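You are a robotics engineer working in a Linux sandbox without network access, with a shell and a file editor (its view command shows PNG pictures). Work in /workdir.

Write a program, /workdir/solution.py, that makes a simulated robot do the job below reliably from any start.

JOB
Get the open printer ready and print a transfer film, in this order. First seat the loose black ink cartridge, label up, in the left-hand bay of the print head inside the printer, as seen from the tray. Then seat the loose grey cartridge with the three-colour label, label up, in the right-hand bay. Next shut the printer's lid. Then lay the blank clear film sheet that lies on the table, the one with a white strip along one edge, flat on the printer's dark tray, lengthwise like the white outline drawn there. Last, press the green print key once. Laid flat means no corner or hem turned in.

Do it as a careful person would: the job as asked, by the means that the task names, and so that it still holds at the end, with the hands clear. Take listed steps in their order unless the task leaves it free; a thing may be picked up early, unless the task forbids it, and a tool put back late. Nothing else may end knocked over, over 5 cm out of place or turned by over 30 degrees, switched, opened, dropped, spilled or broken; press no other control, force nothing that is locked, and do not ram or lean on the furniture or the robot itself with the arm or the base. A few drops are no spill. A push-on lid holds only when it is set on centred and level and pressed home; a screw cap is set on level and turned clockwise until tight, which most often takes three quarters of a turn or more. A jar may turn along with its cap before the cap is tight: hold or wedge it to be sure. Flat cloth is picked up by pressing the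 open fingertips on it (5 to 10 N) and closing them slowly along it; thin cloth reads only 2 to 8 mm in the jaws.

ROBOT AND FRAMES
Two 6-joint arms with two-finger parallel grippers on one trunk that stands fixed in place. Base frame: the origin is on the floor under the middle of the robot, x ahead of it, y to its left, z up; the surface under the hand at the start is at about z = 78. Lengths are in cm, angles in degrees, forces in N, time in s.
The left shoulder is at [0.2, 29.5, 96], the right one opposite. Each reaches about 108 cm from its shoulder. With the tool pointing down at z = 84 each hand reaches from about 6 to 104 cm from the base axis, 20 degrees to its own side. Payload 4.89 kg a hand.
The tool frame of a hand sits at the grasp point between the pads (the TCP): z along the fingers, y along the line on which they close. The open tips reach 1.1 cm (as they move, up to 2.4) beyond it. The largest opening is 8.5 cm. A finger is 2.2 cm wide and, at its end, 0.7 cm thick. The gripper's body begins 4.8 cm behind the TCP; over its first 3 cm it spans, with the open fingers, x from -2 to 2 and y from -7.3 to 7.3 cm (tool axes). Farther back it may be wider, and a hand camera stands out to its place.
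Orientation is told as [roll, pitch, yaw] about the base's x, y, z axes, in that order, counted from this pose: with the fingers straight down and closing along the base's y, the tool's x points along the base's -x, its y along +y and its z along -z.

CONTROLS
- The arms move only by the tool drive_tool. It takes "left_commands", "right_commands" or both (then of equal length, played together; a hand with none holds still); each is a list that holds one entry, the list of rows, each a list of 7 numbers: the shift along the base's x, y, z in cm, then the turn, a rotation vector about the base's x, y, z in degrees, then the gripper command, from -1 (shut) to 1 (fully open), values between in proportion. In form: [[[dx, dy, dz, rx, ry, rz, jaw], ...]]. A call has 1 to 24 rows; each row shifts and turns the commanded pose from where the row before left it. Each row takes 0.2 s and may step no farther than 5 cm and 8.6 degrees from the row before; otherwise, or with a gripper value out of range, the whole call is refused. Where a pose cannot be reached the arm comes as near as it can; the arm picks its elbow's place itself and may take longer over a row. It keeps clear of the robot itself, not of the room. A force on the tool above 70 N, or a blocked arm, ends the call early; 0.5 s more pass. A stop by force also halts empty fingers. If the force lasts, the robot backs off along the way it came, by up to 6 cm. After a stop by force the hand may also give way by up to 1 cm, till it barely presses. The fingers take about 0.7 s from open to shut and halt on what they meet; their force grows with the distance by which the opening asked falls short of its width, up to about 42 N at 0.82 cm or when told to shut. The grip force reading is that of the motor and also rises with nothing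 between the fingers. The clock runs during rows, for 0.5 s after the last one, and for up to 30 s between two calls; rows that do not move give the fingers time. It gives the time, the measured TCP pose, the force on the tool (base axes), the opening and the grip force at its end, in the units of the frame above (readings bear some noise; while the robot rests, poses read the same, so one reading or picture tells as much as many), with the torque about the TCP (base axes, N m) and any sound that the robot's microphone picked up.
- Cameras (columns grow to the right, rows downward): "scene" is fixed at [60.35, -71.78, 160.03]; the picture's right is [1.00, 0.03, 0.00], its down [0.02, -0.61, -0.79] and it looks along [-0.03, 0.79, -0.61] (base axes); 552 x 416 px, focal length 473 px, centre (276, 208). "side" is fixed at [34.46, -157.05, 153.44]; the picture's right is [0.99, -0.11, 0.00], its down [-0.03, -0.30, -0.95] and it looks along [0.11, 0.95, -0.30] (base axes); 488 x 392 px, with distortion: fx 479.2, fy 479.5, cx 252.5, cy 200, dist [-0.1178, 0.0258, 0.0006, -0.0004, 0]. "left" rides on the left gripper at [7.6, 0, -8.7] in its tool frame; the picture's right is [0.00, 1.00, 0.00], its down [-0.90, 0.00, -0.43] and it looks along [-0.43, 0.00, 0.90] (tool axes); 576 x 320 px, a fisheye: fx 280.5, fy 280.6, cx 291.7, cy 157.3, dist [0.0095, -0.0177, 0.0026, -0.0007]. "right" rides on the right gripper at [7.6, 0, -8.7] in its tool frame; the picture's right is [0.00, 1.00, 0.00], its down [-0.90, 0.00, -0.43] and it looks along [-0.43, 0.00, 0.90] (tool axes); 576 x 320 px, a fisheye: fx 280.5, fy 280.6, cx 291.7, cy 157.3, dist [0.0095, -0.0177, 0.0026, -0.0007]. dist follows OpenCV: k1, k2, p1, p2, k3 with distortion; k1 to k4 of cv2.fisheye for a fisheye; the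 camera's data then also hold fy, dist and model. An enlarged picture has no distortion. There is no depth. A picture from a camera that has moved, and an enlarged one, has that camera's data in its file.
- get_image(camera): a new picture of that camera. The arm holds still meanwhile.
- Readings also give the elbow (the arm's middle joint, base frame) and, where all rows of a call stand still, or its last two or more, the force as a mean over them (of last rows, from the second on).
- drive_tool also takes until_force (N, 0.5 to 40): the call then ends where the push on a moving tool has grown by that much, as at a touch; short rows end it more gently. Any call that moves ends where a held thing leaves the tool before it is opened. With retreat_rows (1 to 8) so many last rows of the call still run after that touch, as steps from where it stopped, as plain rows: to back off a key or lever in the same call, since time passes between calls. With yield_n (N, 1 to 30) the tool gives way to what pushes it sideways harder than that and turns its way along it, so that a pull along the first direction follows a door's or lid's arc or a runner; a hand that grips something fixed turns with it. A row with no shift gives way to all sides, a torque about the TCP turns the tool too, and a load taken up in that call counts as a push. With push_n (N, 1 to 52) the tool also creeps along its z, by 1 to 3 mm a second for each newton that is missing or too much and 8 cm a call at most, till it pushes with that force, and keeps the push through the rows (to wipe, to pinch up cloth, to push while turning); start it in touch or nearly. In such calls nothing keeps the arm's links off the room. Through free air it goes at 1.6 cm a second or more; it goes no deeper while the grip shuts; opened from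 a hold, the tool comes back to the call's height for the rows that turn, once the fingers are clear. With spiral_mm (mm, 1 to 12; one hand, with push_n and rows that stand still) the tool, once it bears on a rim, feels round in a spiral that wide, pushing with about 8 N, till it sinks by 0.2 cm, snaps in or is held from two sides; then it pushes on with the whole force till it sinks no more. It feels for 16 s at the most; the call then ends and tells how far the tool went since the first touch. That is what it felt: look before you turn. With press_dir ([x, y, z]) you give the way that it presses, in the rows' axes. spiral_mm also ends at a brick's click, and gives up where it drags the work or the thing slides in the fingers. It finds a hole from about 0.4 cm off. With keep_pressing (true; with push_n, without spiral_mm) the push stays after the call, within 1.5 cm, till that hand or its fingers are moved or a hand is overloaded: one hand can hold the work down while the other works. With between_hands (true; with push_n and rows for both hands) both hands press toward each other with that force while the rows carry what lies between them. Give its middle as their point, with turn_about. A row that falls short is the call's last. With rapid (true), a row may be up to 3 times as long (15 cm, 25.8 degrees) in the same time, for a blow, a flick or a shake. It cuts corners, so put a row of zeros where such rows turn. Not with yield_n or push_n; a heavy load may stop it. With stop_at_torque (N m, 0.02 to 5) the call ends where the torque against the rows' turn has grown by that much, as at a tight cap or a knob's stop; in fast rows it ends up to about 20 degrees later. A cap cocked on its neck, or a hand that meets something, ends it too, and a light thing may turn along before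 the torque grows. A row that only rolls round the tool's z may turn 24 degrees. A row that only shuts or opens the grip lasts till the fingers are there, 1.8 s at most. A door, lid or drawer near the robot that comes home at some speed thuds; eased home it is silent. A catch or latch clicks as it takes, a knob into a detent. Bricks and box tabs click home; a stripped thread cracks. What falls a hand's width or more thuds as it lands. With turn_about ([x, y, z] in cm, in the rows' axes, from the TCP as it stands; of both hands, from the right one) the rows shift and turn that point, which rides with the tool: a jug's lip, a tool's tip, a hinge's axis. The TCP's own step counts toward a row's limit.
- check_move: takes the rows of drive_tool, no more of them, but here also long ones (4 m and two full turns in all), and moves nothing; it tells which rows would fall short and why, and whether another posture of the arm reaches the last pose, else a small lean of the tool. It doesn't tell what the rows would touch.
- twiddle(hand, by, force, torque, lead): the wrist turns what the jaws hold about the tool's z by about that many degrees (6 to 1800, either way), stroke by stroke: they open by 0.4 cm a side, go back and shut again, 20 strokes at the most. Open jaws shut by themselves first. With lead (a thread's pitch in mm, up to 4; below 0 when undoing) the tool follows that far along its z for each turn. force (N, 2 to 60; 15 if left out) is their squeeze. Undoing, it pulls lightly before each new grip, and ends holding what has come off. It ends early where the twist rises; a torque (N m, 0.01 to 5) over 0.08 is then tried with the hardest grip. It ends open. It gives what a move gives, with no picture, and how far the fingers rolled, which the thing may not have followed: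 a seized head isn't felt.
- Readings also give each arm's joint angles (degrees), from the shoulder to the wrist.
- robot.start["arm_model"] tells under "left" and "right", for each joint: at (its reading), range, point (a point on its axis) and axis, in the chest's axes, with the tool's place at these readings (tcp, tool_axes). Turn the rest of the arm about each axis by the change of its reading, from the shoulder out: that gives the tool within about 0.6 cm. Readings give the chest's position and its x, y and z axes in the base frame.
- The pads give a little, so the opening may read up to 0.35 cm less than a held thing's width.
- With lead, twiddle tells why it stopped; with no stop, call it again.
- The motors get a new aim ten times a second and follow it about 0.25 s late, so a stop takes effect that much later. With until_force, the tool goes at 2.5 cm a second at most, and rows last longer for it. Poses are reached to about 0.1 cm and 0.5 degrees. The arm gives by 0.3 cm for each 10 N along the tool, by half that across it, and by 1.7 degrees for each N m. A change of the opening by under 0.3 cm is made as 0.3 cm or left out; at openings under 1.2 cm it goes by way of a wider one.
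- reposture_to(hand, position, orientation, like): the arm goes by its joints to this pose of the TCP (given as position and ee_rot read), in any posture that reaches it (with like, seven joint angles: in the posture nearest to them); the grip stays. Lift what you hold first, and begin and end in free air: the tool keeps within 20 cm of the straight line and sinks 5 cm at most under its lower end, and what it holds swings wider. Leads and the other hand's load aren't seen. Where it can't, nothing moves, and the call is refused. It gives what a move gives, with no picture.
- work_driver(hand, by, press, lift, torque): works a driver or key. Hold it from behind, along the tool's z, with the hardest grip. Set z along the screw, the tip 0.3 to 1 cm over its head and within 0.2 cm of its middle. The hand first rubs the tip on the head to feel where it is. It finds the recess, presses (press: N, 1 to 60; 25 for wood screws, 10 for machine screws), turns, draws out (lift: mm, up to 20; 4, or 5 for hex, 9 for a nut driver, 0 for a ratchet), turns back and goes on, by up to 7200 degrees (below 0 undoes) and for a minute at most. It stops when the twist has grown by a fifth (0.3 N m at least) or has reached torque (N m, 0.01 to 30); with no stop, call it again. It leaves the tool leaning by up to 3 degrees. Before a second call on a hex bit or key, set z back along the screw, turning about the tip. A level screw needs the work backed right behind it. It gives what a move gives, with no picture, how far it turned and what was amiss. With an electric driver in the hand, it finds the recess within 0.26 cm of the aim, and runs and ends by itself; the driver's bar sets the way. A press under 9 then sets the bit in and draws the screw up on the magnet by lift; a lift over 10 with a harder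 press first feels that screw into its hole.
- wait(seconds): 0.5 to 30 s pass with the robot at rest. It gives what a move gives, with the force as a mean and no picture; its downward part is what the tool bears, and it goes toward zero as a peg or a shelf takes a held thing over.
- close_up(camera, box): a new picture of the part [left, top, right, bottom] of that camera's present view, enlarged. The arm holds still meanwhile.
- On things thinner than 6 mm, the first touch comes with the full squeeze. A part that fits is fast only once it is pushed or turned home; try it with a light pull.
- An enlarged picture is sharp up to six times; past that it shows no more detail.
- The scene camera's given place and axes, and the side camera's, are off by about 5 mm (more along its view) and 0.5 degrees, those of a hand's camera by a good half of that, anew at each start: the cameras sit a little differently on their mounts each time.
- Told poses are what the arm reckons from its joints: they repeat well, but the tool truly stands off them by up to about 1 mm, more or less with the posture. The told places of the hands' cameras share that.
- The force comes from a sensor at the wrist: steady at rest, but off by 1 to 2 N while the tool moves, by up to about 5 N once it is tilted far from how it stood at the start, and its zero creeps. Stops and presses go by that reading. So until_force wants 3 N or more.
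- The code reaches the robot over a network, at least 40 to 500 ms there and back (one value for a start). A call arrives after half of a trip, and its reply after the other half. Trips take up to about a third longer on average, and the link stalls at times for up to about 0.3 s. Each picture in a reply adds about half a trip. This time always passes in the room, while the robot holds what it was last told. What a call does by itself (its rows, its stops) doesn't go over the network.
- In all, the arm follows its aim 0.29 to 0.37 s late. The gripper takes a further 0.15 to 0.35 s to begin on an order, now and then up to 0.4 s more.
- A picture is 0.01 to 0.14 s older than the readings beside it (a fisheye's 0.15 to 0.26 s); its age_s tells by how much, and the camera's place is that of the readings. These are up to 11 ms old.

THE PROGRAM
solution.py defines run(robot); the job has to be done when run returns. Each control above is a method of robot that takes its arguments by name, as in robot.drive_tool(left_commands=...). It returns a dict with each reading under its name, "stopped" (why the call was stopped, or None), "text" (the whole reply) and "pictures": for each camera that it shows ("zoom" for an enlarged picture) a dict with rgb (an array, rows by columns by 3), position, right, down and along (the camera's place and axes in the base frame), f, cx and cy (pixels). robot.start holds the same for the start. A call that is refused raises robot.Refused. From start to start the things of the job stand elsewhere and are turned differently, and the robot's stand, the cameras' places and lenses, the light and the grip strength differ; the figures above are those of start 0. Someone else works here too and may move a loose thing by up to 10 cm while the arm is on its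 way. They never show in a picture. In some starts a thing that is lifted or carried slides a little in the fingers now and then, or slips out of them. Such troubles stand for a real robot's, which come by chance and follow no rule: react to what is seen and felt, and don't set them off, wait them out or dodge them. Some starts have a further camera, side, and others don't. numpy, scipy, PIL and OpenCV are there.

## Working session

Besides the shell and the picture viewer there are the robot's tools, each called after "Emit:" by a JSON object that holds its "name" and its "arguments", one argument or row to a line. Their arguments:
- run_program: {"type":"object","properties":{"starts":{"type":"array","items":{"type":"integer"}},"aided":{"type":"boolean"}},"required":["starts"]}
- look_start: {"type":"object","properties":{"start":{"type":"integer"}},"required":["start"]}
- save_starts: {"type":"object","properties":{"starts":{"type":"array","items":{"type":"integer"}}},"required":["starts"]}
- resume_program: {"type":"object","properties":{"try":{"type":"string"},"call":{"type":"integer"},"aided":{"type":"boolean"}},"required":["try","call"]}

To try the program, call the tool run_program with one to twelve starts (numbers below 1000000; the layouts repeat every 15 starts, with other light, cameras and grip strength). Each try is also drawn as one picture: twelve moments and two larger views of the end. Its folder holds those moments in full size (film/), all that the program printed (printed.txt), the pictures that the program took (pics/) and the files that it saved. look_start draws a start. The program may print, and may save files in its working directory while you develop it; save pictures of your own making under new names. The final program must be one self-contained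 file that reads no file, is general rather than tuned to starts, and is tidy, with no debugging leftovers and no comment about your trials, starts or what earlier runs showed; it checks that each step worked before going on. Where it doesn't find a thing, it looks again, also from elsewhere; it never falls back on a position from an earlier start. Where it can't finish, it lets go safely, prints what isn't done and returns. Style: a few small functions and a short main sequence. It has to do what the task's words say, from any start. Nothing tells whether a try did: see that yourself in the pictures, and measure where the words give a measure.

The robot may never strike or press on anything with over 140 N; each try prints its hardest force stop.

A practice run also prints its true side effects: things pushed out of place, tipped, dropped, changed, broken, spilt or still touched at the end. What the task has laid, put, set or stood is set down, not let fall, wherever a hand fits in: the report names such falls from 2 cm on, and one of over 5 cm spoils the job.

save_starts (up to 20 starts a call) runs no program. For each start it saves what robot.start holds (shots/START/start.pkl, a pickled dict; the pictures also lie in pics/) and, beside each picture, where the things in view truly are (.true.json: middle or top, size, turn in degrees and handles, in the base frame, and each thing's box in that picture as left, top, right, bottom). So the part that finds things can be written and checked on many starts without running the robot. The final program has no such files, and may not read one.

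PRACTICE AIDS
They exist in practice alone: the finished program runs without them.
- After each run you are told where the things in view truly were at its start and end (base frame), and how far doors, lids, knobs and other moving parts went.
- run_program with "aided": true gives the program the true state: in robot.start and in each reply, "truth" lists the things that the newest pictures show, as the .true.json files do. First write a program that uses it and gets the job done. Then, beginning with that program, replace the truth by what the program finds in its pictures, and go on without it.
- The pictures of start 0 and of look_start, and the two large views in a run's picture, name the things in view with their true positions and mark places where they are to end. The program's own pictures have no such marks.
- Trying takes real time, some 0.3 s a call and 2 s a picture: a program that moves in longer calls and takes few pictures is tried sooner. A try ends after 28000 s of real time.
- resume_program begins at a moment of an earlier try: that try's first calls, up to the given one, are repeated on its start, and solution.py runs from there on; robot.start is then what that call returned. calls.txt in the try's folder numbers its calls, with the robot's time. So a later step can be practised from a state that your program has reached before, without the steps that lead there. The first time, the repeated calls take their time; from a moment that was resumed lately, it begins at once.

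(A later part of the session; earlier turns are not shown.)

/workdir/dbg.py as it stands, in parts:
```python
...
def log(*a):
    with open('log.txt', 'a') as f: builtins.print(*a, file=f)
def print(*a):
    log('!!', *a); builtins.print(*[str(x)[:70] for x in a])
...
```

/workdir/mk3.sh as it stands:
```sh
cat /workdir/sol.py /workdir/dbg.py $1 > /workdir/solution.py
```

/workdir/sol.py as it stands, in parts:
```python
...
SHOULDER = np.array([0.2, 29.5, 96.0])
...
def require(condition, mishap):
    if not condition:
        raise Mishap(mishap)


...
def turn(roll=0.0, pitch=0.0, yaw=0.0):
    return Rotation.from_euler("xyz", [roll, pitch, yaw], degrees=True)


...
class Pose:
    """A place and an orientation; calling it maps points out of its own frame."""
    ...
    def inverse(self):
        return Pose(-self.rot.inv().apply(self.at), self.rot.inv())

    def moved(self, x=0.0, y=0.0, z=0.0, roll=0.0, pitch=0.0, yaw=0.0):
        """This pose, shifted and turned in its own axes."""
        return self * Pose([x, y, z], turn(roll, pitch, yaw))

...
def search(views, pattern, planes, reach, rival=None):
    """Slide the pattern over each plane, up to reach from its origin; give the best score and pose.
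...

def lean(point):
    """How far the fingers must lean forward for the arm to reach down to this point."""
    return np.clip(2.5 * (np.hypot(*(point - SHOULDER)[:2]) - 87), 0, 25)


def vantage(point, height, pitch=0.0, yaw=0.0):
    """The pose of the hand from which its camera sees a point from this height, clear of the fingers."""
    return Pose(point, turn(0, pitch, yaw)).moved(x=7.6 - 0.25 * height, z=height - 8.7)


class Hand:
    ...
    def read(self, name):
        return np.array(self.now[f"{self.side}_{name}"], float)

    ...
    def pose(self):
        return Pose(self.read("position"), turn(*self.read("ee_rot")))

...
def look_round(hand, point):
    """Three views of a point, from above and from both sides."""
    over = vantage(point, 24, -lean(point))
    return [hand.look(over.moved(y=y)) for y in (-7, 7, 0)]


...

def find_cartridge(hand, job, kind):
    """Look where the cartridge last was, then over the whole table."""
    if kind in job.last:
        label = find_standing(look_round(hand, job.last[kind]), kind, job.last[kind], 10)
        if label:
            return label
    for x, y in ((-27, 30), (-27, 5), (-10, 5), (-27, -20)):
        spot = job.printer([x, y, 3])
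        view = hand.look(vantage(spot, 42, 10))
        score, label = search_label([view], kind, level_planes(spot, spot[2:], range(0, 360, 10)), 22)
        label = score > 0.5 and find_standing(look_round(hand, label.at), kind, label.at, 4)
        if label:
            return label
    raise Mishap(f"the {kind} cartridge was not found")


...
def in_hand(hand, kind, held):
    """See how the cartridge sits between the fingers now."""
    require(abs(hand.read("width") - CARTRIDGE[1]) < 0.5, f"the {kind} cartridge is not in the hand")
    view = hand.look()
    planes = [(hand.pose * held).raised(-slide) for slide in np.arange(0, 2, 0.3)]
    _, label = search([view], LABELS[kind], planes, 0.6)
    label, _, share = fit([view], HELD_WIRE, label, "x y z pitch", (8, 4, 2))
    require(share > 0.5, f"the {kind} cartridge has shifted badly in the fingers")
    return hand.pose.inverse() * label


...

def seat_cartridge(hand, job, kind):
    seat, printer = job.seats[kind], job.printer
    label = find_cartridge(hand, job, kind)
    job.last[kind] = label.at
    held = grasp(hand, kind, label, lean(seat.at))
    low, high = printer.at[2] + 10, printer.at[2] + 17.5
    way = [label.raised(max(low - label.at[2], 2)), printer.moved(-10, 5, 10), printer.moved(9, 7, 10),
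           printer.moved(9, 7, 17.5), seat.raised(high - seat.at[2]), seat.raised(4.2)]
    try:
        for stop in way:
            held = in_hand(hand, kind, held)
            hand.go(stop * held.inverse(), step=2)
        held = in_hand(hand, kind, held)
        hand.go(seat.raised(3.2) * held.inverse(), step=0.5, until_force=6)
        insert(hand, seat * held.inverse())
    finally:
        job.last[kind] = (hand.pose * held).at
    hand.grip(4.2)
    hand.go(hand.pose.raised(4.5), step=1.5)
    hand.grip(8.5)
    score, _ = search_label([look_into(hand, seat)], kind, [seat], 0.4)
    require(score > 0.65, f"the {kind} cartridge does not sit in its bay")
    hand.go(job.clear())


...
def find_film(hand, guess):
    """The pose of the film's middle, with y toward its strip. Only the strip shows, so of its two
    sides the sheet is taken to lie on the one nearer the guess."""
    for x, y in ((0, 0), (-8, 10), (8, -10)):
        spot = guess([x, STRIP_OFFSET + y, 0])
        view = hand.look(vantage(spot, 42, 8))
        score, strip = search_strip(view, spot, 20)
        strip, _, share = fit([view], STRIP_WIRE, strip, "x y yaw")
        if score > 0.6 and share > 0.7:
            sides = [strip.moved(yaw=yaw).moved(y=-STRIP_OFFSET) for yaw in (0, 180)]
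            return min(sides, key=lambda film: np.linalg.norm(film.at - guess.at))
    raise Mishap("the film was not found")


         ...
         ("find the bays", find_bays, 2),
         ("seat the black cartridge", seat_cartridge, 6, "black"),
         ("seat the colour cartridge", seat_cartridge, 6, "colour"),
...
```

```bash
cd /workdir; sed -n '28,400p' runs/017_start19/log.txt | sed -e 's/seat_cartridge/sc/; s/go\/toward//; s/find_cartridge/fc/' | grep -v "shut_lid" | cut -c1-175 | awk 'NR<48 || NR>92'
```

```text
sc/fc/look/toward t 48.6 [44.22, 28.78, 117.99] [-0.1, 9.9, -0.1] F [0.8, 0.7, -0.3] w 8.51 j7 -0.4 
  PIC 10 sc/fc ('black ', [49.0, 25.0, 80.9], -90.0, 0) ('colour', [47.3, 43.7, 80.9], 173.0, 0) ('blank ', [35.0, -1.0, 78.0], None, None)
  search sc/fc/search_label 0.74 [48.67 24.93 84.68] [0. 0. 0.] 2.5s
sc/fc/look_round/look/toward t 54.7 [50.27, 17.96, 100.02] [0.2, 0.1, 0.0] F [0.2, 0.5, -0.2] w 8.51 j7 13.2 
  PIC 11 sc/fc/look_round ('black ', [49.0, 25.0, 80.9], -90.0, 0) ('colour', [47.3, 43.7, 80.9], 173.0, 0) ('blank ', [35.0, -1.0, 78.0], None, None)
sc/fc/look_round/look/toward t 57.8 [50.28, 31.91, 99.97] [-0.4, -0.1, -0.1] F [0.5, 0.4, -0.2] w 8.51 j7 -4.6 
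  PIC 12 sc/fc/look_round ('black ', [49.0, 25.0, 80.9], -90.0, 0) ('colour', [47.3, 43.7, 80.9], 173.0, 0) ('blank ', [35.0, -1.0, 78.0], None, None)
sc/fc/look_round/look/toward t 60.5 [50.25, 24.91, 99.95] [0.2, 0.0, -0.1] F [0.5, 0.1, 0.0] w 8.51 j7 4.8 
  PIC 13 sc/fc/look_round ('black ', [49.0, 25.0, 80.9], -90.0, 0) ('colour', [47.3, 43.7, 80.9], 173.0, 0) ('blank ', [35.0, -1.0, 78.0], None, None)
  search sc/fc/find_standing/search_label 0.87 [48.87 24.83 83.8 ] [0. 0. 0.] 1.9s
  fit sc/fc/find_standing [48.86 24.84 83.96] [0.   0.   0.05] share 1.00 
sc/grasp/ t 66.0 [48.67, 24.89, 95.63] [-0.2, -9.8, 0.0] F [0.7, 0.1, -0.4] w 6.05 j7 5.2 
sc/grasp/look/toward t 67.3 [48.67, 24.83, 88.74] [0.0, -10.0, 0.4] F [0.2, -0.1, 0.0] w 6.05 j7 5.9 
  PIC 14 sc/grasp ('black ', [49.0, 25.0, 80.9], -90.0, 0) ('colour', [47.3, 43.7, 80.9], 173.0, 0) ('blank ', [35.0, -1.0, 78.0], None, None)
  search sc/grasp/search_label 0.85 [48.86 24.84 83.96] [0.   0.   0.05] 0.0s
  fit sc/grasp [48.85 24.82 83.96] [ 0.    0.   -0.14] share 1.00 
sc/grasp/ t 69.9 [48.65, 24.86, 87.06] [-0.2, -9.5, -0.1] F [0.0, -0.5, 0.6] w 6.05 j7 5.2 
sc/grasp/touch/toward t 72.6 [48.75, 24.83, 83.67] [0.5, -9.8, -0.2] F [0.3, -0.1, 0.3] w 6.05 j7 5.5 
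sc/grasp/grip t 74.5 [48.75, 24.82, 83.67] [0.5, -9.9, -0.2] F [0.6, -0.3, 0.5] w 2.65 j7 5.5 
  PIC 15 sc/in_hand ('black ', [49.0, 24.8, 80.9], -89.0, 0) ('colour', [47.3, 43.7, 80.9], 173.0, 0) ('blank ', [35.0, -1.0, 78.0], None, None)
  search sc/in_hand 0.81 [48.74 24.62 83.99] [ 0.49 -0.05 -0.11] 0.0s
  fit sc/in_hand [48.92 24.66 83.86] [ 0.49 -1.18 -0.12] share 0.98 
sc/ t 77.7 [48.62, 25.03, 91.53] [0.0, -8.8, -0.1] F [0.4, -0.3, -0.9] w 2.6 j7 5.0 
  PIC 16 sc/in_hand ('black ', [48.8, 25.0, 88.7], -89.0, 1) ('colour', [47.3, 43.7, 80.9], 173.0, 0) ('blank ', [35.0, -1.0, 78.0], None, None)
  search sc/in_hand 0.81 [48.81 24.87 91.7 ] [-0.   -0.08 -0.1 ] 0.0s
  fit sc/in_hand [48.84 24.89 91.72] [-0.   -0.21 -0.1 ] share 0.96 
sc/ t 82.5 [58.2, 3.99, 91.48] [-0.2, -8.8, 0.0] F [0.2, -0.3, -1.2] w 2.6 j7 25.1 
  PIC 17 sc/in_hand ('black ', [58.4, 4.0, 88.7], -90.0, 1) ('colour', [47.3, 43.7, 80.9], 173.0, 0) ('blank ', [35.0, -1.0, 78.0], None, None)
  search sc/in_hand 0.76 [58.42  3.86 91.69] [-0.2  -0.21 -0.03] 0.0s
  fit sc/in_hand [58.37  3.88 91.77] [-0.2  -0.45 -0.03] share 0.94 
sc/ t 87.0 [77.23, 6.01, 91.46] [0.1, -8.1, -0.1] F [0.2, -0.2, -0.4] w 2.6 j7 17.7 
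  PIC 18 sc/in_hand ('black ', [77.4, 6.0, 88.6], -90.0, 2) ('colour', [47.3, 43.7, 80.9], 173.0, 0) ('blank ', [35.0, -1.0, 78.0], None, None)
  search sc/in_hand 0.61 [77.29  5.9  91.7 ] [ 0.1   0.25 -0.09] 0.0s
  fit sc/in_hand [77.33  5.88 91.69] [ 0.1   0.18 -0.09] share 0.83 
sc/ t 90.3 [77.28, 6.01, 98.91] [0.2, -8.0, -0.1] F [0.4, -0.6, -1.0] w 2.6 j7 17.7 
  PIC 19 sc/in_hand ('black ', [77.5, 6.0, 96.1], -90.0, 2) ('colour', [47.3, 43.7, 80.9], 173.0, 0) ('blank ', [35.0, -1.0, 78.0], None, None)
  search sc/in_hand 0.60 [77.49  5.78 99.17] [ 0.1   0.18 -0.09] 0.0s
  fit sc/in_hand [77.43  5.87 99.22] [ 0.1   0.11 -0.09] share 0.81 
sc/ t 94.3 [89.46, 13.0, 98.8] [-0.3, -8.3, 0.5] F [-0.3, -0.7, -0.9] w 2.6 j7 11.2 
  PIC 20 sc/in_hand ('black ', [89.6, 13.0, 96.0], -89.0, 2) ('colour', [47.3, 43.7, 80.9], 173.0, 0) ('blank ', [35.0, -1.0, 78.0], None, None)
  search sc/in_hand 0.40 [89.59 12.85 99.08] [-0.3  -0.09  0.46] 0.0s
  fit sc/in_hand [89.5  12.9  99.12] [-0.3  -0.3   0.46] share 0.64 
sc/ t 97.3 [89.58, 13.03, 93.82] [0.2, -8.1, -0.1] F [-0.5, -0.1, -0.3] w 2.6 j7 10.7 
  PIC 21 sc/in_hand ('black ', [89.7, 13.0, 91.1], -90.0, 2) ('colour', [47.3, 43.7, 80.9], 173.0, 0) ('blank ', [35.0, -1.0, 78.0], None, None)
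  search sc/in_hand 0.60 [89.93 12.85 93.87] [ 0.2  -0.1  -0.07] 0.0s
  fit sc/in_hand [89.68 12.9  94.12] [ 0.2   0.4  -0.07] share 0.83 
sc/ t 100.2 [89.5, 13.01, 92.95] [0.2, -8.1, -0.1] F [-0.5, 0.2, -0.6] w 2.6 j7 10.7 
  search sc/in_hand 0.54 [77.83  5.82 98.85] [0.29 0.16 0.26] 0.0s
  fit sc/in_hand [77.38  5.86 99.18] [ 0.29 -0.01  0.26] share 0.74 
sc/ t 168.7 [89.75, 5.96, 98.8] [-0.1, -12.1, -0.2] F [-0.1, 0.6, -0.6] w 2.6 j7 15.2 
  PIC 33 sc/in_hand ('black ', [89.8, 13.0, 86.9], -90.0, 0) ('colour', [89.7, 5.9, 96.1], -90.0, 2) ('blank ', [35.0, -1.0, 78.0], None, None)
  search sc/in_hand 0.37 [89.65  5.74 99.23] [-0.1   0.09 -0.22] 0.0s
  fit sc/in_hand [89.63  5.8  99.21] [-0.1   0.2  -0.22] share 0.64 
sc/ t 171.7 [89.71, 6.04, 93.81] [0.1, -12.6, 0.3] F [0.8, 0.1, 0.4] w 2.6 j7 15.6 
  PIC 34 sc/in_hand ('black ', [89.8, 13.0, 86.9], -90.0, 0) ('colour', [89.7, 6.0, 91.1], -90.0, 1) ('blank ', [35.0, -1.0, 78.0], None, None)
  search sc/in_hand 0.53 [89.59  5.89 94.16] [ 0.1  -0.2   0.32] 0.0s
  fit sc/in_hand [89.61  5.93 94.15] [ 0.1  -0.19  0.32] share 0.91 
sc/ t 174.5 [89.87, 5.97, 92.78] [-0.1, -12.1, -0.2] F [0.3, -0.9, -0.2] w 2.6 j7 15.1 
sc/insert/touch/toward t 177.2 [89.78, 5.98, 89.64] [0.1, -12.5, 0.3] F [0.3, 0.6, 0.9] w 2.6 j7 15.7 stopped in row 10 (left hand): the force on the tool changed by as much a
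sc/grip t 178.7 [89.78, 5.98, 89.64] [0.1, -12.5, 0.3] F [0.5, 0.4, 0.1] w 4.16 j7 15.7 
sc/ t 180.4 [89.76, 5.98, 94.1] [0.1, -12.6, 0.3] F [-0.7, -0.7, -0.9] w 4.16 j7 15.7 
sc/grip t 182.1 [89.76, 5.98, 94.1] [0.1, -12.6, 0.3] F [-0.5, -0.4, -1.3] w 8.51 j7 15.7 
sc/look_into/look/toward t 183.3 [89.62, 5.95, 98.69] [-0.1, -13.7, -0.3] F [0.0, -0.1, -0.5] w 8.51 j7 15.1 
  PIC 35 sc/look_into ('black ', [89.8, 13.0, 86.9], -90.0, 0) ('colour', [89.8, 6.0, 86.9], -90.0, 0) ('blank ', [35.0, -1.0, 78.0], None, None)
  search sc/search_label 0.88 [89.56  5.79 89.98] [0.   0.   0.05] 0.0s
sc/ t 187.3 [60.36, 3.85, 103.69] [0.1, 0.0, 0.4] F [0.0, -0.2, -0.1] w 8.51 j7 23.8 
lay_film/find_film/look/toward t 255.8 [38.24, 13.09, 111.54] [0.1, 8.2, 0.3] F [-0.1, 0.4, -0.5] w 8.51 j7 22.2 
  PIC 36 lay_film/find_film ('black ', [89.8, 13.0, 86.9], -90.0, 0) ('colour', [89.8, 6.0, 86.9], -90.0, 0) ('blank ', [35.0, -1.0, 78.0], None, None)
  strip 0.97 [34.89 13.17 78.18] [0. 0. 0.]
  fit lay_film/find_film [34.87 13.16 78.18] [ 0.    0.   -0.08] share 1.00 
lay_film/carry_film/press_on/ t 260.0 [34.76, -1.18, 93.24] [0.2, 0.0, -0.1] F [0.3, 0.1, 0.2] w 8.51 j7 41.4 
lay_film/carry_film/press_on/ t 261.7 [34.86, -1.2, 80.71] [-0.2, 0.1, 0.0] F [0.7, 0.5, -0.1] w 8.51 j7 41.2 
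lay_film/carry_film/press_on/touch/toward t 263.9 [34.86, -1.18, 79.18] [0.0, 0.0, 0.0] F [0.7, -0.3, 1.1] w 8.51 j7 41.3 stopped in row 8 (left hand): the force on the tool c
  PIC 37 lay_film/carry_film ('black ', [89.8, 13.0, 86.9], -90.0, 0) ('colour', [89.8, 6.0, 86.9], -90.0, 0) ('blank ', [35.0, -0.9, 78.0], None, None)
  fit lay_film/carry_film [34.81 13.45 78.18] [0.   0.   0.12] share 0.77 
lay_film/carry_film/grip t 266.8 [34.89, -1.18, 79.2] [0.0, -0.1, 0.0] F [-0.8, 1.1, 4.8] w 8.44 j7 41.3 
lay_film/carry_film/grip t 269.9 [34.94, -1.24, 80.38] [-0.2, -0.1, -0.2] F [0.4, 1.5, 8.0] w 3.52 j7 41.0 
lay_film/carry_film/ t 274.0 [34.85, -1.13, 97.99] [-0.2, 0.0, -0.2] F [0.2, -0.1, -0.9] w 3.47 j7 41.0 
lay_film/carry_film/ t 279.7 [68.47, -1.13, 98.71] [-0.2, 0.1, -89.7] F [0.3, 0.1, -0.7] w 3.47 j7 -65.3 
lay_film/carry_film/ t 281.4 [68.38, -1.13, 95.66] [0.4, -0.2, -90.2] F [-0.4, 0.2, -0.1] w 3.47 j7 -65.7 
lay_film/carry_film/ t 282.9 [68.43, -1.23, 92.72] [0.1, 0.4, -90.2] F [0.9, -0.2, 0.5] w 3.47 j7 -65.5 
lay_film/carry_film/ t 284.5 [68.38, -1.11, 89.65] [-0.1, -0.2, -89.8] F [0.9, 0.2, -0.6] w 3.47 j7 -65.4 
lay_film/carry_film/ t 286.0 [68.41, -1.12, 86.76] [-0.1, -0.2, -89.8] F [-0.2, 0.0, 0.1] w 3.47 j7 -65.4 
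lay_film/carry_film/ t 287.5 [68.45, -1.13, 84.38] [-0.2, 0.2, -89.8] F [0.1, 0.1, -0.6] w 3.47 j7 -65.3 
lay_film/carry_film/grip t 292.8 [68.44, -1.16, 84.3] [-0.2, 0.2, -89.8] F [-0.2, 0.2, -0.5] w 8.39 j7 -65.3 
lay_film/carry_film/ t 295.5 [68.43, -1.15, 89.67] [-0.2, 0.2, -90.3] F [0.1, 0.2, -0.7] w 8.39 j7 -65.8 
lay_film/find_film/look/toward t 298.4 [77.75, -1.16, 104.57] [0.2, 4.4, -37.2] F [0.4, 0.3, 0.4] w 8.39 j7 -14.9 
  PIC 38 lay_film/find_film ('black ', [89.8, 13.0, 86.9], -90.0, 0) ('colour', [89.8, 6.0, 86.9], -90.0, 0) ('blank ', [69.4, -0.3, 81.5], None, None)
  strip 1.00 [83.75 -0.38 81.68] [ 0.  0. 90.]
  fit lay_film/find_film [83.66 -0.3  81.68] [ 0.    0.   90.48] share 1.00 
lay_film/slide_film/press_on/ t 303.4 [69.37, -0.4, 96.66] [0.2, -0.2, -89.3] F [-0.2, 0.0, -0.2] w 8.39 j7 -65.6 
lay_film/slide_film/press_on/ t 305.1 [69.37, -0.41, 84.26] [-0.1, 0.0, -89.6] F [0.1, 0.5, 0.0] w 8.39 j7 -66.0 
lay_film/slide_film/press_on/touch/toward t 307.5 [69.32, -0.47, 82.72] [0.0, 0.0, -89.6] F [-0.1, 0.3, 0.4] w 8.39 j7 -65.9 stopped in row 8 (left hand): the force on the too
lay_film/slide_film/grip t 308.8 [69.33, -0.45, 82.69] [-0.1, -0.1, -89.6] F [-0.5, 0.5, 5.2] w 8.49 j7 -66.0 
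lay_film/slide_film/toward t 310.9 [68.46, -1.04, 82.66] [0.1, 0.0, -90.1] F [1.1, 1.0, 4.8] w 8.49 j7 -65.7 
lay_film/slide_film/ t 313.1 [68.37, -1.12, 88.49] [0.1, 0.0, -90.1] F [0.2, 0.6, -1.0] w 8.39 j7 -65.7 
lay_film/find_film/look/toward t 315.8 [77.91, -1.07, 104.03] [-0.1, 4.5, -37.1] F [-0.4, 0.4, -1.7] w 8.39 j7 -15.0 
  PIC 39 lay_film/find_film ('black ', [89.8, 13.0, 86.9], -90.0, 0) ('colour', [89.8, 6.0, 86.9], -90.0, 0) ('blank ', [68.5, -0.9, 81.5], None, None)
  strip 0.99 [82.75 -1.13 81.68] [ 0.  0. 90.]
  fit lay_film/find_film [82.8  -1.01 81.68] [ 0.    0.   90.11] share 1.00 
press_print/look/toward t 320.2 [63.5, -18.48, 99.01] [0.1, 0.4, 0.4] F [0.8, 0.4, -0.9] w 8.39 j7 37.5 
  PIC 40 press_print ('black ', [89.8, 13.0, 86.9], -90.0, 0) ('colour', [89.8, 6.0, 86.9], -90.0, 0) ('blank ', [68.5, -0.9, 81.5], None, None)
press_print/ t 323.9 [61.88, -18.47, 91.66] [0.2, -0.3, -0.1] F [0.3, 0.9, -0.4] w 0.0 j7 37.9 
press_print/ t 325.1 [61.95, -18.37, 86.95] [0.1, 0.2, -0.1] F [0.4, 0.8, -0.5] w 0.0 j7 37.7 
press_print/grip t 326.2 [61.95, -18.37, 86.97] [0.1, 0.2, -0.1] F [0.5, 0.8, -0.7] w 0.0 j7 37.7 
press_print/touch/toward t 329.4 [61.92, -18.52, 85.69] [0.0, 0.1, 0.0] F [0.5, 0.5, 1.2] w 0.0 j7 37.9 stopped in row 12 (left hand): the force on the tool changed by as much
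press_print/ t 330.7 [61.91, -18.41, 93.63] [-0.3, -0.5, 0.5] F [-0.4, 0.9, -0.5] w 0.0 j7 38.4 
press_print/grip t 332.8 [61.91, -18.42, 93.63] [-0.2, -0.4, 0.5] F [-0.4, 0.5, -0.6] w 8.51 j7 38.4 
press_print/tray_is_out/look/toward t 338.7 [62.44, -1.1, 111.71] [-0.2, 0.0, 0.1] F [-0.9, -0.2, -0.8] w 8.51 j7 26.5 
  PIC 41 press_print/tray_is_out ('black ', [89.8, 6.1, 86.9], -90.0, 0) ('colour', [89.8, -0.9, 86.9], -90.0, 0) ('blank ', [86.0, -0.9, 81.5], None, None)
  fit press_print/tray_is_out [68.4  -1.13 81.68] [0.   0.   0.05] share 0.26 
press_print/tray_is_out/look/toward t 347.1 [62.36, -1.17, 111.67] [-0.1, 0.0, 0.1] F [0.5, -0.3, -0.7] w 8.51 j7 26.7 
  PIC 42 press_print/tray_is_out ('black ', [89.8, -1.1, 86.9], -90.0, 0) ('colour', [89.8, -8.1, 86.9], -90.0, 0) ('blank ', [98.4, -0.9, 81.5], None, None)
  fit press_print/tray_is_out [68.31 -1.15 81.68] [0.   0.   0.05] share 0.21 
press_print/tray_is_out/look/toward t 355.4 [62.44, -1.15, 111.68] [0.4, 0.2, -0.4] F [0.1, 0.6, -0.9] w 8.51 j7 26.2 
  PIC 43 press_print/tray_is_out ('black ', [89.8, 13.0, 86.9], -90.0, 0) ('colour', [89.8, 6.0, 86.9], -90.0, 0) ('blank ', [68.7, -0.9, 81.5], None, None)
  fit press_print/tray_is_out [68.42 -1.14 81.68] [0.   0.   0.05] share 0.74 
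!! The film is printed.
```

View /workdir/runs/017_start19/film.png

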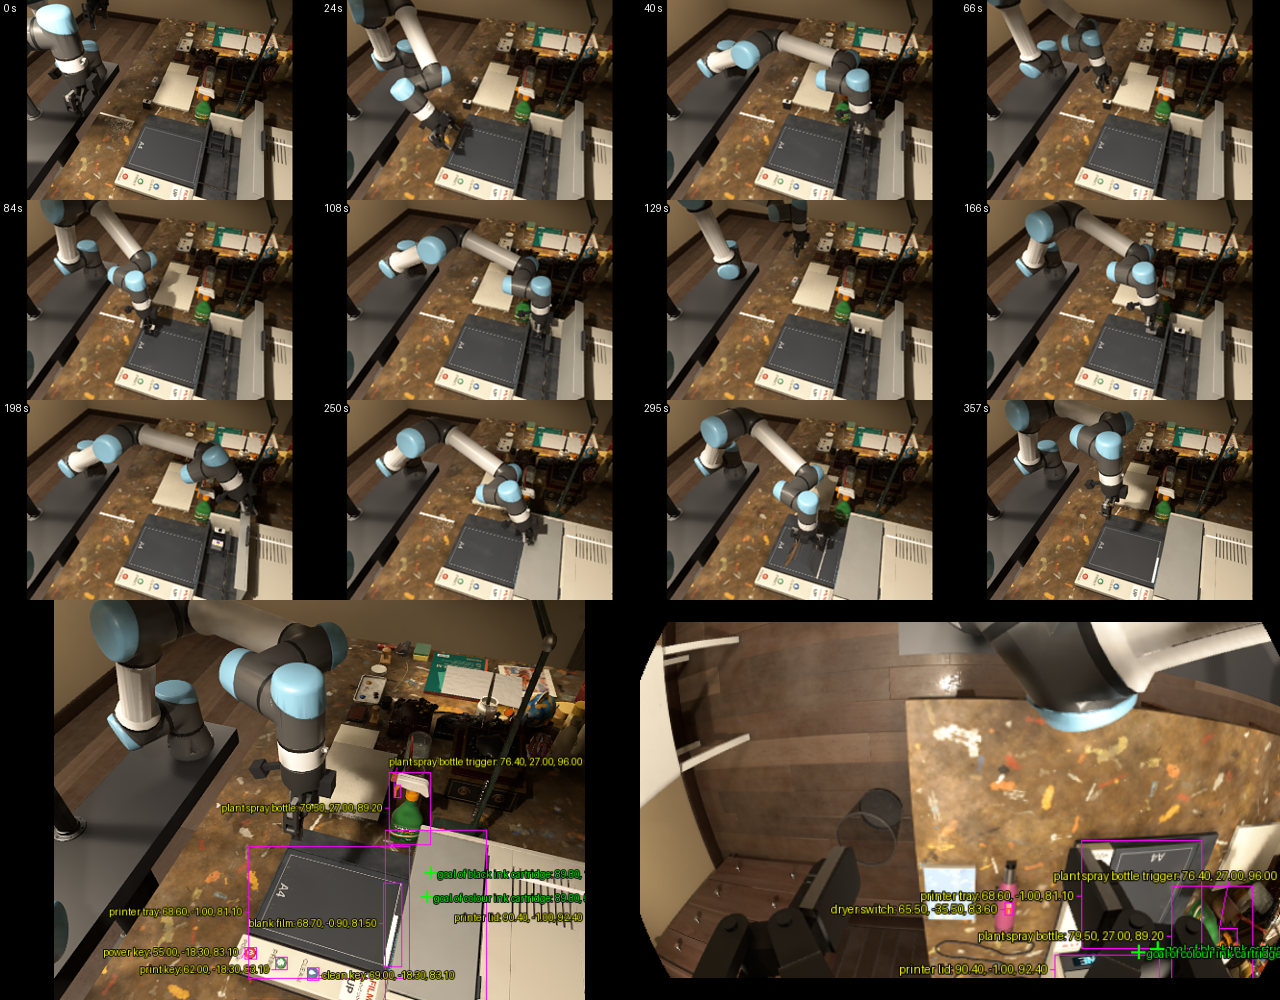

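```bash
cd /workdir && python - <<'EOF'
s=open('sol.py').read()
s=s.replace('''def lean(point):
    """How far the fingers must lean forward for the arm to reach down to this point."""
    return np.clip(2.5 * (np.hypot(*(point - SHOULDER)[:2]) - 87), 0, 25)


def vantage(point, height, pitch=0.0, yaw=0.0):
    """The pose of the hand from which its camera sees a point from this height, clear of the fingers."""
    return Pose(point, turn(0, pitch, yaw)).moved(x=7.6 - 0.25 * height, z=height - 8.7)
''','''def distance(point):
    return np.hypot(*(point - SHOULDER)[:2])


def lean(point):
    """How far the fingers must lean forward for the arm to reach down to this point."""
    return np.clip(2.5 * (distance(point) - 87), 0, 25)


def vantage(point, height):
    """A pose of the hand, within reach, from which its camera sees a point from this height."""
    pitch = np.clip(65 - distance(point) - height / 4, -20, 10)
    return Pose(point, turn(pitch=pitch)).moved(x=7.6 - 0.25 * height, z=height - 8.7)
''')
s=s.replace('vantage(point, 24, -lean(point))','vantage(point, 24)').replace('vantage(spot, 42, 10)','vantage(spot, 42)').replace('vantage(spot, 42, 8)','vantage(spot, 38)')
s=s.replace('''    require(share > 0.5, f"the {kind} cartridge has shifted badly in the fingers")
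    return hand.pose.inverse() * label''','''    return hand.pose.inverse() * label if share > 0.55 else held''')
s=s.replace('seat_cartridge, 6,','seat_cartridge, 3,')
open('sol.py','w').write(s)
EOF
./mk3.sh; cat > sm.py <<'EOF'
import sys,glob,re
for d in sorted(glob.glob(f'runs/{sys.argv[1]}_*')):
    L=open(d+'/log.txt').read().split('\n'); print('==',d)
    for i,l in enumerate(L):
        if l.startswith('!!'):
            if 'printed' not in l:
                print('   ',L[i-1][:230]); print('   ',l[:130])
                nxt=[x for x in L[i:] if 'PIC' in x][:1]; print('      then',[x[:200] for x in nxt])
        if 'spiral' in l or 'insert/grip' in l: print('   ',l[:300])
    def mn(pat,key):
        v=[float(re.search(key,l).group(1)) for l in L if re.search(pat,l)]; return min(v) if v else None
    print('    min: printer',mn('search find_printer',r' (-?\d\.\d\d) \['),mn('fit find_printer',r'share (\S+)'),'bay',mn('fit find_bays',r'share (\S+)'),'survey',mn('search.*find_cartridge/search_label',r' (-?\d\.\d\d) \['),
      'stand',mn('search.*find_standing',r' (-?\d\.\d\d) \['),mn('fit.*find_standing',r'share (\S+)'),'close',mn('search.*grasp',r' (-?\d\.\d\d) \['),'held',mn('fit.*in_hand',r'share (\S+)'),'seated',mn('search seat_cartridge/search_label',r' (-?\d\.\d\d) \['),
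      'strip',mn('^  strip',r' (-?\d\.\d\d) \['),mn('fit.*find_film',r'share (\S+)'),mn('fit.*carry_film',r'share (\S+)'),'slides',sum('slide_film/toward' in l for l in L))
EOF
```

```text
(no output)
```

Emit:
{"name": "run_program", "arguments": {
  "starts": [20,21,24,25,26,31],
  "aided": true
}}

```text
start 20: the program ran to its end; ended at 317 s after 203 calls; force stops 0; side effects: none; picture: runs/018_start20/film.png
truly, at the start (base frame, cm): black ink cartridge middle [45.5, 27.0, 80.9], turned 20.0 degrees; black cartridge bay top [89.8, 18.0, 84.0], turned -90.0 degrees; colour ink cartridge middle [31.8, 19.5, 80.9], turned -94.0 degrees; colour cartridge bay top [89.8, 11.0, 84.0], turned -90.0 degrees; printer lid middle [101.0, 4.0, 101.8], turned to 105.0 degrees (shut 0.0, open 105.0); blank film middle [35.0, 4.0, 78.0], its own corners [[45.5, -10.9, 78.0], [24.5, -10.8, 78.0], [24.5, 18.9, 78.0], [45.5, 18.8, 78.0]], 100% lying open; printer tray top [68.5, 4.0, 81.5], turned -90.0 degrees; print key middle [62.0, -13.3, 83.1], slid to -0.0 (shut 0.0, open 0.2); power key middle [55.0, -13.3, 83.1], slid to -0.0 (shut 0.0, open 0.2)
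truly, at the end (base frame, cm): black ink cartridge middle [89.9, 17.9, 86.9], turned -90.0 degrees; colour ink cartridge middle [89.9, 11.0, 86.9], turned -90.0 degrees; printer lid middle [90.4, 4.0, 92.4], turned to -0.0 degrees (shut 0.0, open 105.0); blank film middle [68.8, 4.1, 81.5], its own corners [[54.1, -6.7, 81.5], [53.8, 14.3, 81.5], [83.5, 14.8, 81.5], [83.8, -6.2, 81.5]], 100% lying open; printer tray top [68.6, 4.0, 81.5], turned -90.0 degrees; print key middle [62.0, -13.3, 83.1], slid to -0.0 (shut 0.0, open 0.2); printer tray middle [68.6, 4.0, 81.1], slid to 0.07 (shut 0.0, open 34.8); clean key middle [69.0, -13.3, 83.1], slid to -0.0 (shut 0.0, open 0.2); power key middle [55.0, -13.3, 83.1], slid to -0.0 (shut 0.0, open 0.2); plant spray bottle trigger middle [76.4, 32.0, 96.0], turned to -0.0 degrees (shut 0.0, open 20.0); print head middle [91.8, 14.5, 84.7], slid to 0.02 (shut 0.0, open 21.0); plant spray bottle middle [79.5, 32.0, 89.2], turned 0.0 degrees; dryer switch middle [65.5, -30.5, 83.6], turned to -11.0 degrees (shut -11.0, open 11.0)
truly, parts that move: printer lid turns from 0 (shut) to 105 (open) degrees: 105 at the start, -0 to 105 on the way, -0 at the end; print key slides from 0 (shut) to 2 (open) mm: -0 at the start, -0 to 1.2 on the way, -0 at the end; power key slides from 0 (shut) to 2 (open) mm: -0 at the start, -0 to -0 on the way, -0 at the end; printer tray slides from 0 (shut) to 348 (open) mm: 0 at the start, 0 to 255.7 on the way, 0.7 at the end; plant spray bottle trigger turns from 0 (shut) to 20 (open) degrees: -0 at the start, -0 to -0 on the way, -0 at the end; clean key slides from 0 (shut) to 2 (open) mm: -0 at the start, -0 to -0 on the way, -0 at the end; print head slides from 0 (shut) to 210 (open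) mm: 0 at the start, 0 to 201.3 on the way, 0.2 at the end; dryer switch turns from -11 (shut) to 11 (open) degrees: -11 at the start, -11 to -11 on the way, -11 at the end
The film is printed.

start 21: the program ran to its end; ended at 402 s after 228 calls; force stops 0; side effects: none; picture: runs/018_start21/film.png
truly, at the start (base frame, cm): black ink cartridge middle [33.1, 25.5, 80.9], turned 137.0 degrees; black cartridge bay top [84.8, 18.0, 84.0], turned -90.0 degrees; colour ink cartridge middle [25.5, 25.1, 80.9], turned 134.0 degrees; colour cartridge bay top [84.8, 11.0, 84.0], turned -90.0 degrees; printer lid middle [96.0, 4.0, 101.8], turned to 105.0 degrees (shut 0.0, open 105.0); blank film middle [30.0, 4.0, 78.0], its own corners [[40.5, -10.9, 78.0], [19.5, -10.9, 78.0], [19.5, 18.8, 78.0], [40.5, 18.8, 78.0]], 100% lying open; printer tray top [63.5, 4.0, 81.5], turned -90.0 degrees; print key middle [57.0, -13.3, 83.1], slid to -0.0 (shut 0.0, open 0.2); power key middle [50.0, -13.3, 83.1], slid to -0.0 (shut 0.0, open 0.2)
truly, at the end (base frame, cm): black ink cartridge middle [84.8, 18.1, 86.9], turned -90.0 degrees; black cartridge bay top [84.8, 18.0, 84.0], turned -90.0 degrees; colour ink cartridge middle [84.8, 11.0, 86.9], turned -90.0 degrees; colour cartridge bay top [84.8, 11.0, 84.0], turned -90.0 degrees; printer lid middle [85.4, 4.0, 92.4], turned to -0.0 degrees (shut 0.0, open 105.0); blank film middle [63.5, 4.0, 81.5], its own corners [[48.6, -6.5, 81.5], [48.6, 14.5, 81.5], [78.3, 14.4, 81.5], [78.3, -6.6, 81.5]], 100% lying open; printer tray top [63.6, 4.0, 81.5], turned -90.0 degrees; print key middle [57.0, -13.3, 83.1], slid to -0.0 (shut 0.0, open 0.2); printer tray middle [63.6, 4.0, 81.1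], slid to 0.08 (shut 0.0, open 34.8); clean key middle [64.0, -13.3, 83.1], slid to -0.0 (shut 0.0, open 0.2); power key middle [50.0, -13.3, 83.1], slid to -0.0 (shut 0.0, open 0.2); plant spray bottle trigger middle [71.4, 32.0, 96.0], turned to -0.0 degrees (shut 0.0, open 20.0); print head middle [86.8, 14.5, 84.7], slid to 0.02 (shut 0.0, open 21.0); plant spray bottle middle [74.5, 32.0, 89.2], turned 0.0 degrees; dryer switch middle [60.5, -30.5, 83.6], turned to -11.0 degrees (shut -11.0, open 11.0)
truly, parts that move: printer lid turns from 0 (shut) to 105 (open) degrees: 105 at the start, -0 to 105 on the way, -0 at the end; print key slides from 0 (shut) to 2 (open) mm: -0 at the start, -0 to 1.2 on the way, -0 at the end; power key slides from 0 (shut) to 2 (open) mm: -0 at the start, -0 to -0 on the way, -0 at the end; plant spray bottle trigger turns from 0 (shut) to 20 (open) degrees: -0 at the start, -0 to -0 on the way, -0 at the end; printer tray slides from 0 (shut) to 348 (open) mm: 0 at the start, 0 to 261.2 on the way, 0.8 at the end; clean key slides from 0 (shut) to 2 (open) mm: -0 at the start, -0 to -0 on the way, -0 at the end; print head slides from 0 (shut) to 210 (open) mm: 0 at the start, 0 to 201.3 on the way, 0.2 at the end; dryer switch turns from -11 (shut) to 11 (open) degrees: -11 at the start, -11 to -11 on the way, -11 at the end
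seat_cartridge: the hand was stopped: stopped in row 4 (left hand): th
The film is printed.

start 24: the program ran to its end; ended at 312 s after 203 calls; force stops 0; side effects: none; picture: runs/018_start24/film.png
truly, at the start (base frame, cm): black ink cartridge middle [38.9, 30.7, 80.9], turned 93.0 degrees; black cartridge bay top [84.8, 13.0, 84.0], turned -90.0 degrees; colour ink cartridge middle [36.9, 22.9, 80.9], turned -158.0 degrees; colour cartridge bay top [84.8, 6.0, 84.0], turned -90.0 degrees; printer lid middle [96.0, -1.0, 101.8], turned to 105.0 degrees (shut 0.0, open 105.0); blank film middle [30.0, -1.0, 78.0], its own corners [[40.5, -15.9, 78.0], [19.5, -15.9, 78.0], [19.5, 13.8, 78.0], [40.5, 13.8, 78.0]], 100% lying open; printer tray top [63.5, -1.0, 81.5], turned -90.0 degrees; print key middle [57.0, -18.3, 83.1], slid to -0.0 (shut 0.0, open 0.2); plant spray bottle trigger middle [71.4, 27.0, 96.0], turned to -0.0 degrees (shut 0.0, open 20.0); power key middle [50.0, -18.3, 83.1], slid to -0.0 (shut 0.0, open 0.2)
truly, at the end (base frame, cm): black ink cartridge middle [84.7, 13.0, 86.9], turned -90.0 degrees; colour ink cartridge middle [84.7, 6.0, 86.9], turned -90.0 degrees; printer lid middle [85.4, -1.0, 92.4], turned to -0.0 degrees (shut 0.0, open 105.0); blank film middle [63.2, -0.7, 81.5], its own corners [[48.3, -11.1, 81.5], [48.4, 9.9, 81.5], [78.1, 9.8, 81.5], [78.0, -11.2, 81.5]], 100% lying open; printer tray top [63.6, -1.0, 81.5], turned -90.0 degrees; print key middle [57.0, -18.3, 83.1], slid to -0.0 (shut 0.0, open 0.2); printer tray middle [63.6, -1.0, 81.1], slid to 0.08 (shut 0.0, open 34.8); clean key middle [64.0, -18.3, 83.1], slid to -0.0 (shut 0.0, open 0.2); power key middle [50.0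, -18.3, 83.1], slid to -0.0 (shut 0.0, open 0.2); plant spray bottle trigger middle [71.4, 27.0, 96.0], turned to -0.0 degrees (shut 0.0, open 20.0); print head middle [86.8, 9.4, 84.7], slid to 0.04 (shut 0.0, open 21.0); plant spray bottle middle [74.5, 27.0, 89.2], turned 0.0 degrees; dryer switch middle [60.5, -35.5, 83.6], turned to -11.0 degrees (shut -11.0, open 11.0)
truly, parts that move: printer lid turns from 0 (shut) to 105 (open) degrees: 105 at the start, -0 to 105 on the way, -0 at the end; print key slides from 0 (shut) to 2 (open) mm: -0 at the start, -0 to 1.2 on the way, -0 at the end; plant spray bottle trigger turns from 0 (shut) to 20 (open) degrees: -0 at the start, -0 to -0 on the way, -0 at the end; power key slides from 0 (shut) to 2 (open) mm: -0 at the start, -0 to -0 on the way, -0 at the end; printer tray slides from 0 (shut) to 348 (open) mm: 0 at the start, 0 to 259 on the way, 0.8 at the end; clean key slides from 0 (shut) to 2 (open) mm: -0 at the start, -0 to -0 on the way, -0 at the end; print head slides from 0 (shut) to 210 (open) mm: 0 at the start, 0 to 209.8 on the way, 0.4 at the end; dryer switch turns from -11 (shut) to 11 (open) degrees: -11 at the start, -11 to -11 on the way, -11 at the end
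The film is printed.

start 25: the program ran to its end; ended at 383 s after 223 calls; force stops 0; side effects: none; picture: runs/018_start25/film.png
truly, at the start (base frame, cm): black ink cartridge middle [45.7, 34.9, 80.9], turned 90.0 degrees; black cartridge bay top [89.8, 18.0, 84.0], turned -90.0 degrees; colour ink cartridge middle [42.7, 47.6, 80.9], turned -16.0 degrees; colour cartridge bay top [89.8, 11.0, 84.0], turned -90.0 degrees; printer lid middle [101.0, 4.0, 101.8], turned to 105.0 degrees (shut 0.0, open 105.0); blank film middle [35.0, 4.0, 78.0], its own corners [[45.5, -10.9, 78.0], [24.5, -10.9, 78.0], [24.5, 18.8, 78.0], [45.5, 18.8, 78.0]], 100% lying open; printer tray top [68.5, 4.0, 81.5], turned -90.0 degrees; print key middle [62.0, -13.3, 83.1], slid to -0.0 (shut 0.0, open 0.2)
truly, at the end (base frame, cm): black ink cartridge middle [89.7, 17.9, 86.9], turned -90.0 degrees; black cartridge bay top [89.8, 18.0, 84.0], turned -90.0 degrees; colour ink cartridge middle [69.7, 13.0, 82.8], turned 91.0 degrees; colour cartridge bay top [89.8, 11.0, 84.0], turned -90.0 degrees; printer lid middle [101.0, 4.0, 101.8], turned to 105.0 degrees (shut 0.0, open 105.0); blank film middle [35.0, 4.0, 78.0], its own corners [[45.5, -10.9, 78.0], [24.5, -10.9, 78.0], [24.5, 18.8, 78.0], [45.5, 18.8, 78.0]], 100% lying open; printer tray top [68.5, 4.0, 81.5], turned -90.0 degrees; print key middle [62.0, -13.3, 83.1], slid to -0.0 (shut 0.0, open 0.2); printer tray middle [68.5, 4.0, 81.1], slid to 0.01 (shut 0.0, open 34.8); plant spray bottle trigger middle [76.4, 32.0, 96.0], turned to -0.0 degrees (shut 0.0, open 20.0); power key middle [55.0, -13.3, 83.1], slid to -0.0 (shut 0.0, open 0.2); clean key middle [69.0, -13.3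, 83.1], slid to -0.0 (shut 0.0, open 0.2); plant spray bottle middle [79.5, 32.0, 89.2], turned 0.0 degrees; print head middle [91.8, 14.5, 84.7], slid to 0.0 (shut 0.0, open 21.0); round brush middle [79.3, 40.8, 88.9], turned -17.0 degrees; flat brush middle [78.0, 45.8, 89.0], turned -158.0 degrees
truly, parts that move: printer lid turns from 0 (shut) to 105 (open) degrees: 105 at the start, 105 to 105 on the way, 105 at the end; print key slides from 0 (shut) to 2 (open) mm: -0 at the start, -0 to -0 on the way, -0 at the end; printer tray slides from 0 (shut) to 348 (open) mm: 0 at the start, 0 to 0.1 on the way, 0.1 at the end; plant spray bottle trigger turns from 0 (shut) to 20 (open) degrees: -0 at the start, -0 to -0 on the way, -0 at the end; clean key slides from 0 (shut) to 2 (open) mm: -0 at the start, -0 to -0 on the way, -0 at the end; power key slides from 0 (shut) to 2 (open) mm: -0 at the start, -0 to -0 on the way, -0 at the end; print head slides from 0 (shut) to 210 (open) mm: 0 at the start, 0 to 0 on the way, 0 at the end; dryer switch turns from -11 (shut) to 11 (open) degrees: -11 at the start, -11 to -11 on the way, -11 at the end
seat_cartridge: the hand was stopped: stopped in row 10 (left hand): t
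seat_cartridge: the colour cartridge was not found
seat_cartridge: the colour cartridge was not found
Not done: seat the colour cartridge, shut the lid, lay the film on the tray, pre

start 26: the program ran to its end; ended at 410 s after 261 calls; force stops 0; side effects: none; picture: runs/018_start26/film.png
truly, at the start (base frame, cm): black ink cartridge middle [41.1, 34.8, 80.9], turned 141.0 degrees; black cartridge bay top [84.8, 18.0, 84.0], turned -90.0 degrees; colour ink cartridge middle [33.8, 19.3, 80.9], turned -128.0 degrees; colour cartridge bay top [84.8, 11.0, 84.0], turned -90.0 degrees; printer lid middle [96.0, 4.0, 101.8], turned to 105.0 degrees (shut 0.0, open 105.0); blank film middle [30.0, 3.9, 78.0], its own corners [[40.5, -10.9, 78.0], [19.5, -10.9, 78.0], [19.5, 18.8, 78.0], [40.5, 18.8, 78.0]], 100% lying open; printer tray top [63.5, 4.0, 81.5], turned -90.0 degrees; print key middle [57.0, -13.3, 83.1], slid to -0.0 (shut 0.0, open 0.2); plant spray bottle trigger middle [71.4, 32.0, 96.0], turned to -0.0 degrees (shut 0.0, open 20.0); power key middle [50.0, -13.3, 83.1], slid to -0.0 (shut 0.0, open 0.2)
truly, at the end (base frame, cm): black ink cartridge middle [84.8, 18.1, 86.9], turned -90.0 degrees; black cartridge bay top [84.8, 18.0, 84.0], turned -90.0 degrees; colour ink cartridge middle [84.8, 11.1, 86.9], turned -90.0 degrees; colour cartridge bay top [84.8, 11.0, 84.0], turned -90.0 degrees; printer lid middle [85.4, 4.0, 92.4], turned to -0.0 degrees (shut 0.0, open 105.0); blank film middle [68.5, 3.9, 81.5], its own corners [[53.8, -6.7, 81.5], [53.6, 14.3, 81.5], [83.3, 14.5, 81.5], [83.5, -6.5, 81.5]], 100% lying open; printer tray top [68.5, 4.0, 81.5], turned -90.0 degrees; print key middle [57.0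, -13.3, 83.1], slid to -0.0 (shut 0.0, open 0.2); printer tray middle [68.5, 4.0, 81.1], slid to 5.03 (shut 0.0, open 34.8); clean key middle [64.0, -13.3, 83.1], slid to -0.0 (shut 0.0, open 0.2); power key middle [50.0, -13.3, 83.1], slid to -0.0 (shut 0.0, open 0.2); plant spray bottle trigger middle [71.4, 32.0, 96.0], turned to -0.0 degrees (shut 0.0, open 20.0); print head middle [86.8, 14.5, 84.7], slid to 0.0 (shut 0.0, open 21.0); plant spray bottle middle [74.5, 32.0, 89.2], turned 0.0 degrees; dryer switch middle [60.5, -30.5, 83.6], turned to -11.0 degrees (shut -11.0, open 11.0)
truly, parts that move: printer lid turns from 0 (shut) to 105 (open) degrees: 105 at the start, -0 to 105 on the way, -0 at the end; print key slides from 0 (shut) to 2 (open) mm: -0 at the start, -0 to 1.3 on the way, -0 at the end; plant spray bottle trigger turns from 0 (shut) to 20 (open) degrees: -0 at the start, -0 to -0 on the way, -0 at the end; power key slides from 0 (shut) to 2 (open) mm: -0 at the start, -0 to -0 on the way, -0 at the end; printer tray slides from 0 (shut) to 348 (open) mm: 0 at the start, 0 to 264 on the way, 50.3 at the end; clean key slides from 0 (shut) to 2 (open) mm: -0 at the start, -0 to -0 on the way, -0 at the end; print head slides from 0 (shut) to 210 (open) mm: 0 at the start, 0 to 209.8 on the way, 0 at the end; dryer switch turns from -11 (shut) to 11 (open) degrees: -11 at the start, -11 to -11 on the way, -11 at the end
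seat_cartridge: the hand was stopped: stopped in row 10 (left hand): t
The film is printed.

start 31: the program ran to its end; ended at 393 s after 206 calls; force stops 0; side effects: none; picture: runs/018_start31/film.png
truly, at the start (base frame, cm): black ink cartridge middle [39.4, 27.3, 80.9], turned -1.0 degrees; black cartridge bay top [84.8, 13.0, 84.0], turned -90.0 degrees; colour ink cartridge middle [30.7, 26.3, 80.9], turned -120.0 degrees; colour cartridge bay top [84.8, 6.0, 84.0], turned -90.0 degrees; printer lid middle [96.0, -1.0, 101.8], turned to 105.0 degrees (shut 0.0, open 105.0); blank film middle [30.0, -1.0, 78.0], its own corners [[40.5, -15.8, 78.0], [19.5, -15.8, 78.0], [19.5, 13.8, 78.0], [40.5, 13.8, 78.0]], 100% lying open; printer tray top [63.5, -1.0, 81.5], turned -90.0 degrees; print key middle [57.0, -18.2, 83.1], slid to -0.0 (shut 0.0, open 0.2); plant spray bottle trigger middle [71.4, 27.0, 96.0], turned to -0.0 degrees (shut 0.0, open 20.0); lamp arm middle [90.3, 38.7, 122.6], turned to 0.0 degrees (shut 0.0, open 80.0); plant spray bottle middle [74.5, 27.0, 89.2], turned 0.0 degrees; round brush middle [74.3, 35.8, 88.9], turned -17.0 degrees
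truly, at the end (base frame, cm): black ink cartridge middle [84.7, 13.0, 86.9], turned -90.0 degrees; colour ink cartridge middle [84.8, 6.0, 86.9], turned -90.0 degrees; colour cartridge bay top [84.8, 6.0, 84.0], turned -90.0 degrees; printer lid middle [85.4, -1.0, 92.4], turned to -0.0 degrees (shut 0.0, open 105.0); blank film middle [63.5, -1.0, 81.5], its own corners [[48.7, -11.6, 81.5], [48.6, 9.4, 81.5], [78.3, 9.6, 81.5], [78.4, -11.4, 81.5]], 100% lying open; printer tray top [63.6, -1.0, 81.5], turned -90.0 degrees; print key middle [57.0, -18.2, 83.1], slid to -0.0 (shut 0.0, open 0.2); printer tray middle [63.6, -1.0, 81.1], slid to 0.08 (shut 0.0, open 34.8); clean key middle [64.0, -18.2, 83.1], slid to -0.0 (shut 0.0, open 0.2); power key middle [50.0, -18.2, 83.1], slid to -0.0 (shut 0.0, open 0.2); plant spray bottle trigger middle [71.4, 27.0, 96.0], turned to -0.0 degrees (shut 0.0, open 20.0); print head middle [86.8, 9.5, 84.7], slid to 0.04 (shut 0.0, open 21.0); plant spray bottle middle [74.5, 27.0, 89.2], turned 0.0 degrees; dryer switch middle [60.5, -35.5, 83.6], turned to -11.0 degrees (shut -11.0, open 11.0)
truly, parts that move: printer lid turns from 0 (shut) to 105 (open) degrees: 105 at the start, -0 to 105 on the way, -0 at the end; print key slides from 0 (shut) to 2 (open) mm: -0 at the start, -0 to 1.2 on the way, -0 at the end; plant spray bottle trigger turns from 0 (shut) to 20 (open) degrees: -0 at the start, -0 to -0 on the way, -0 at the end; lamp arm turns from 0 (shut) to 80 (open) degrees: 0 at the start, 0 to 0 on the way, 0 at the end; printer tray slides from 0 (shut) to 348 (open) mm: 0 at the start, 0 to 184 on the way, 0.8 at the end; clean key slides from 0 (shut) to 2 (open) mm: -0 at the start, -0 to -0 on the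 way, -0 at the end; power key slides from 0 (shut) to 2 (open) mm: -0 at the start, -0 to -0 on the way, -0 at the end; print head slides from 0 (shut) to 210 (open) mm: 0 at the start, 0 to 207 on the way, 0.4 at the end
The film is printed.
```

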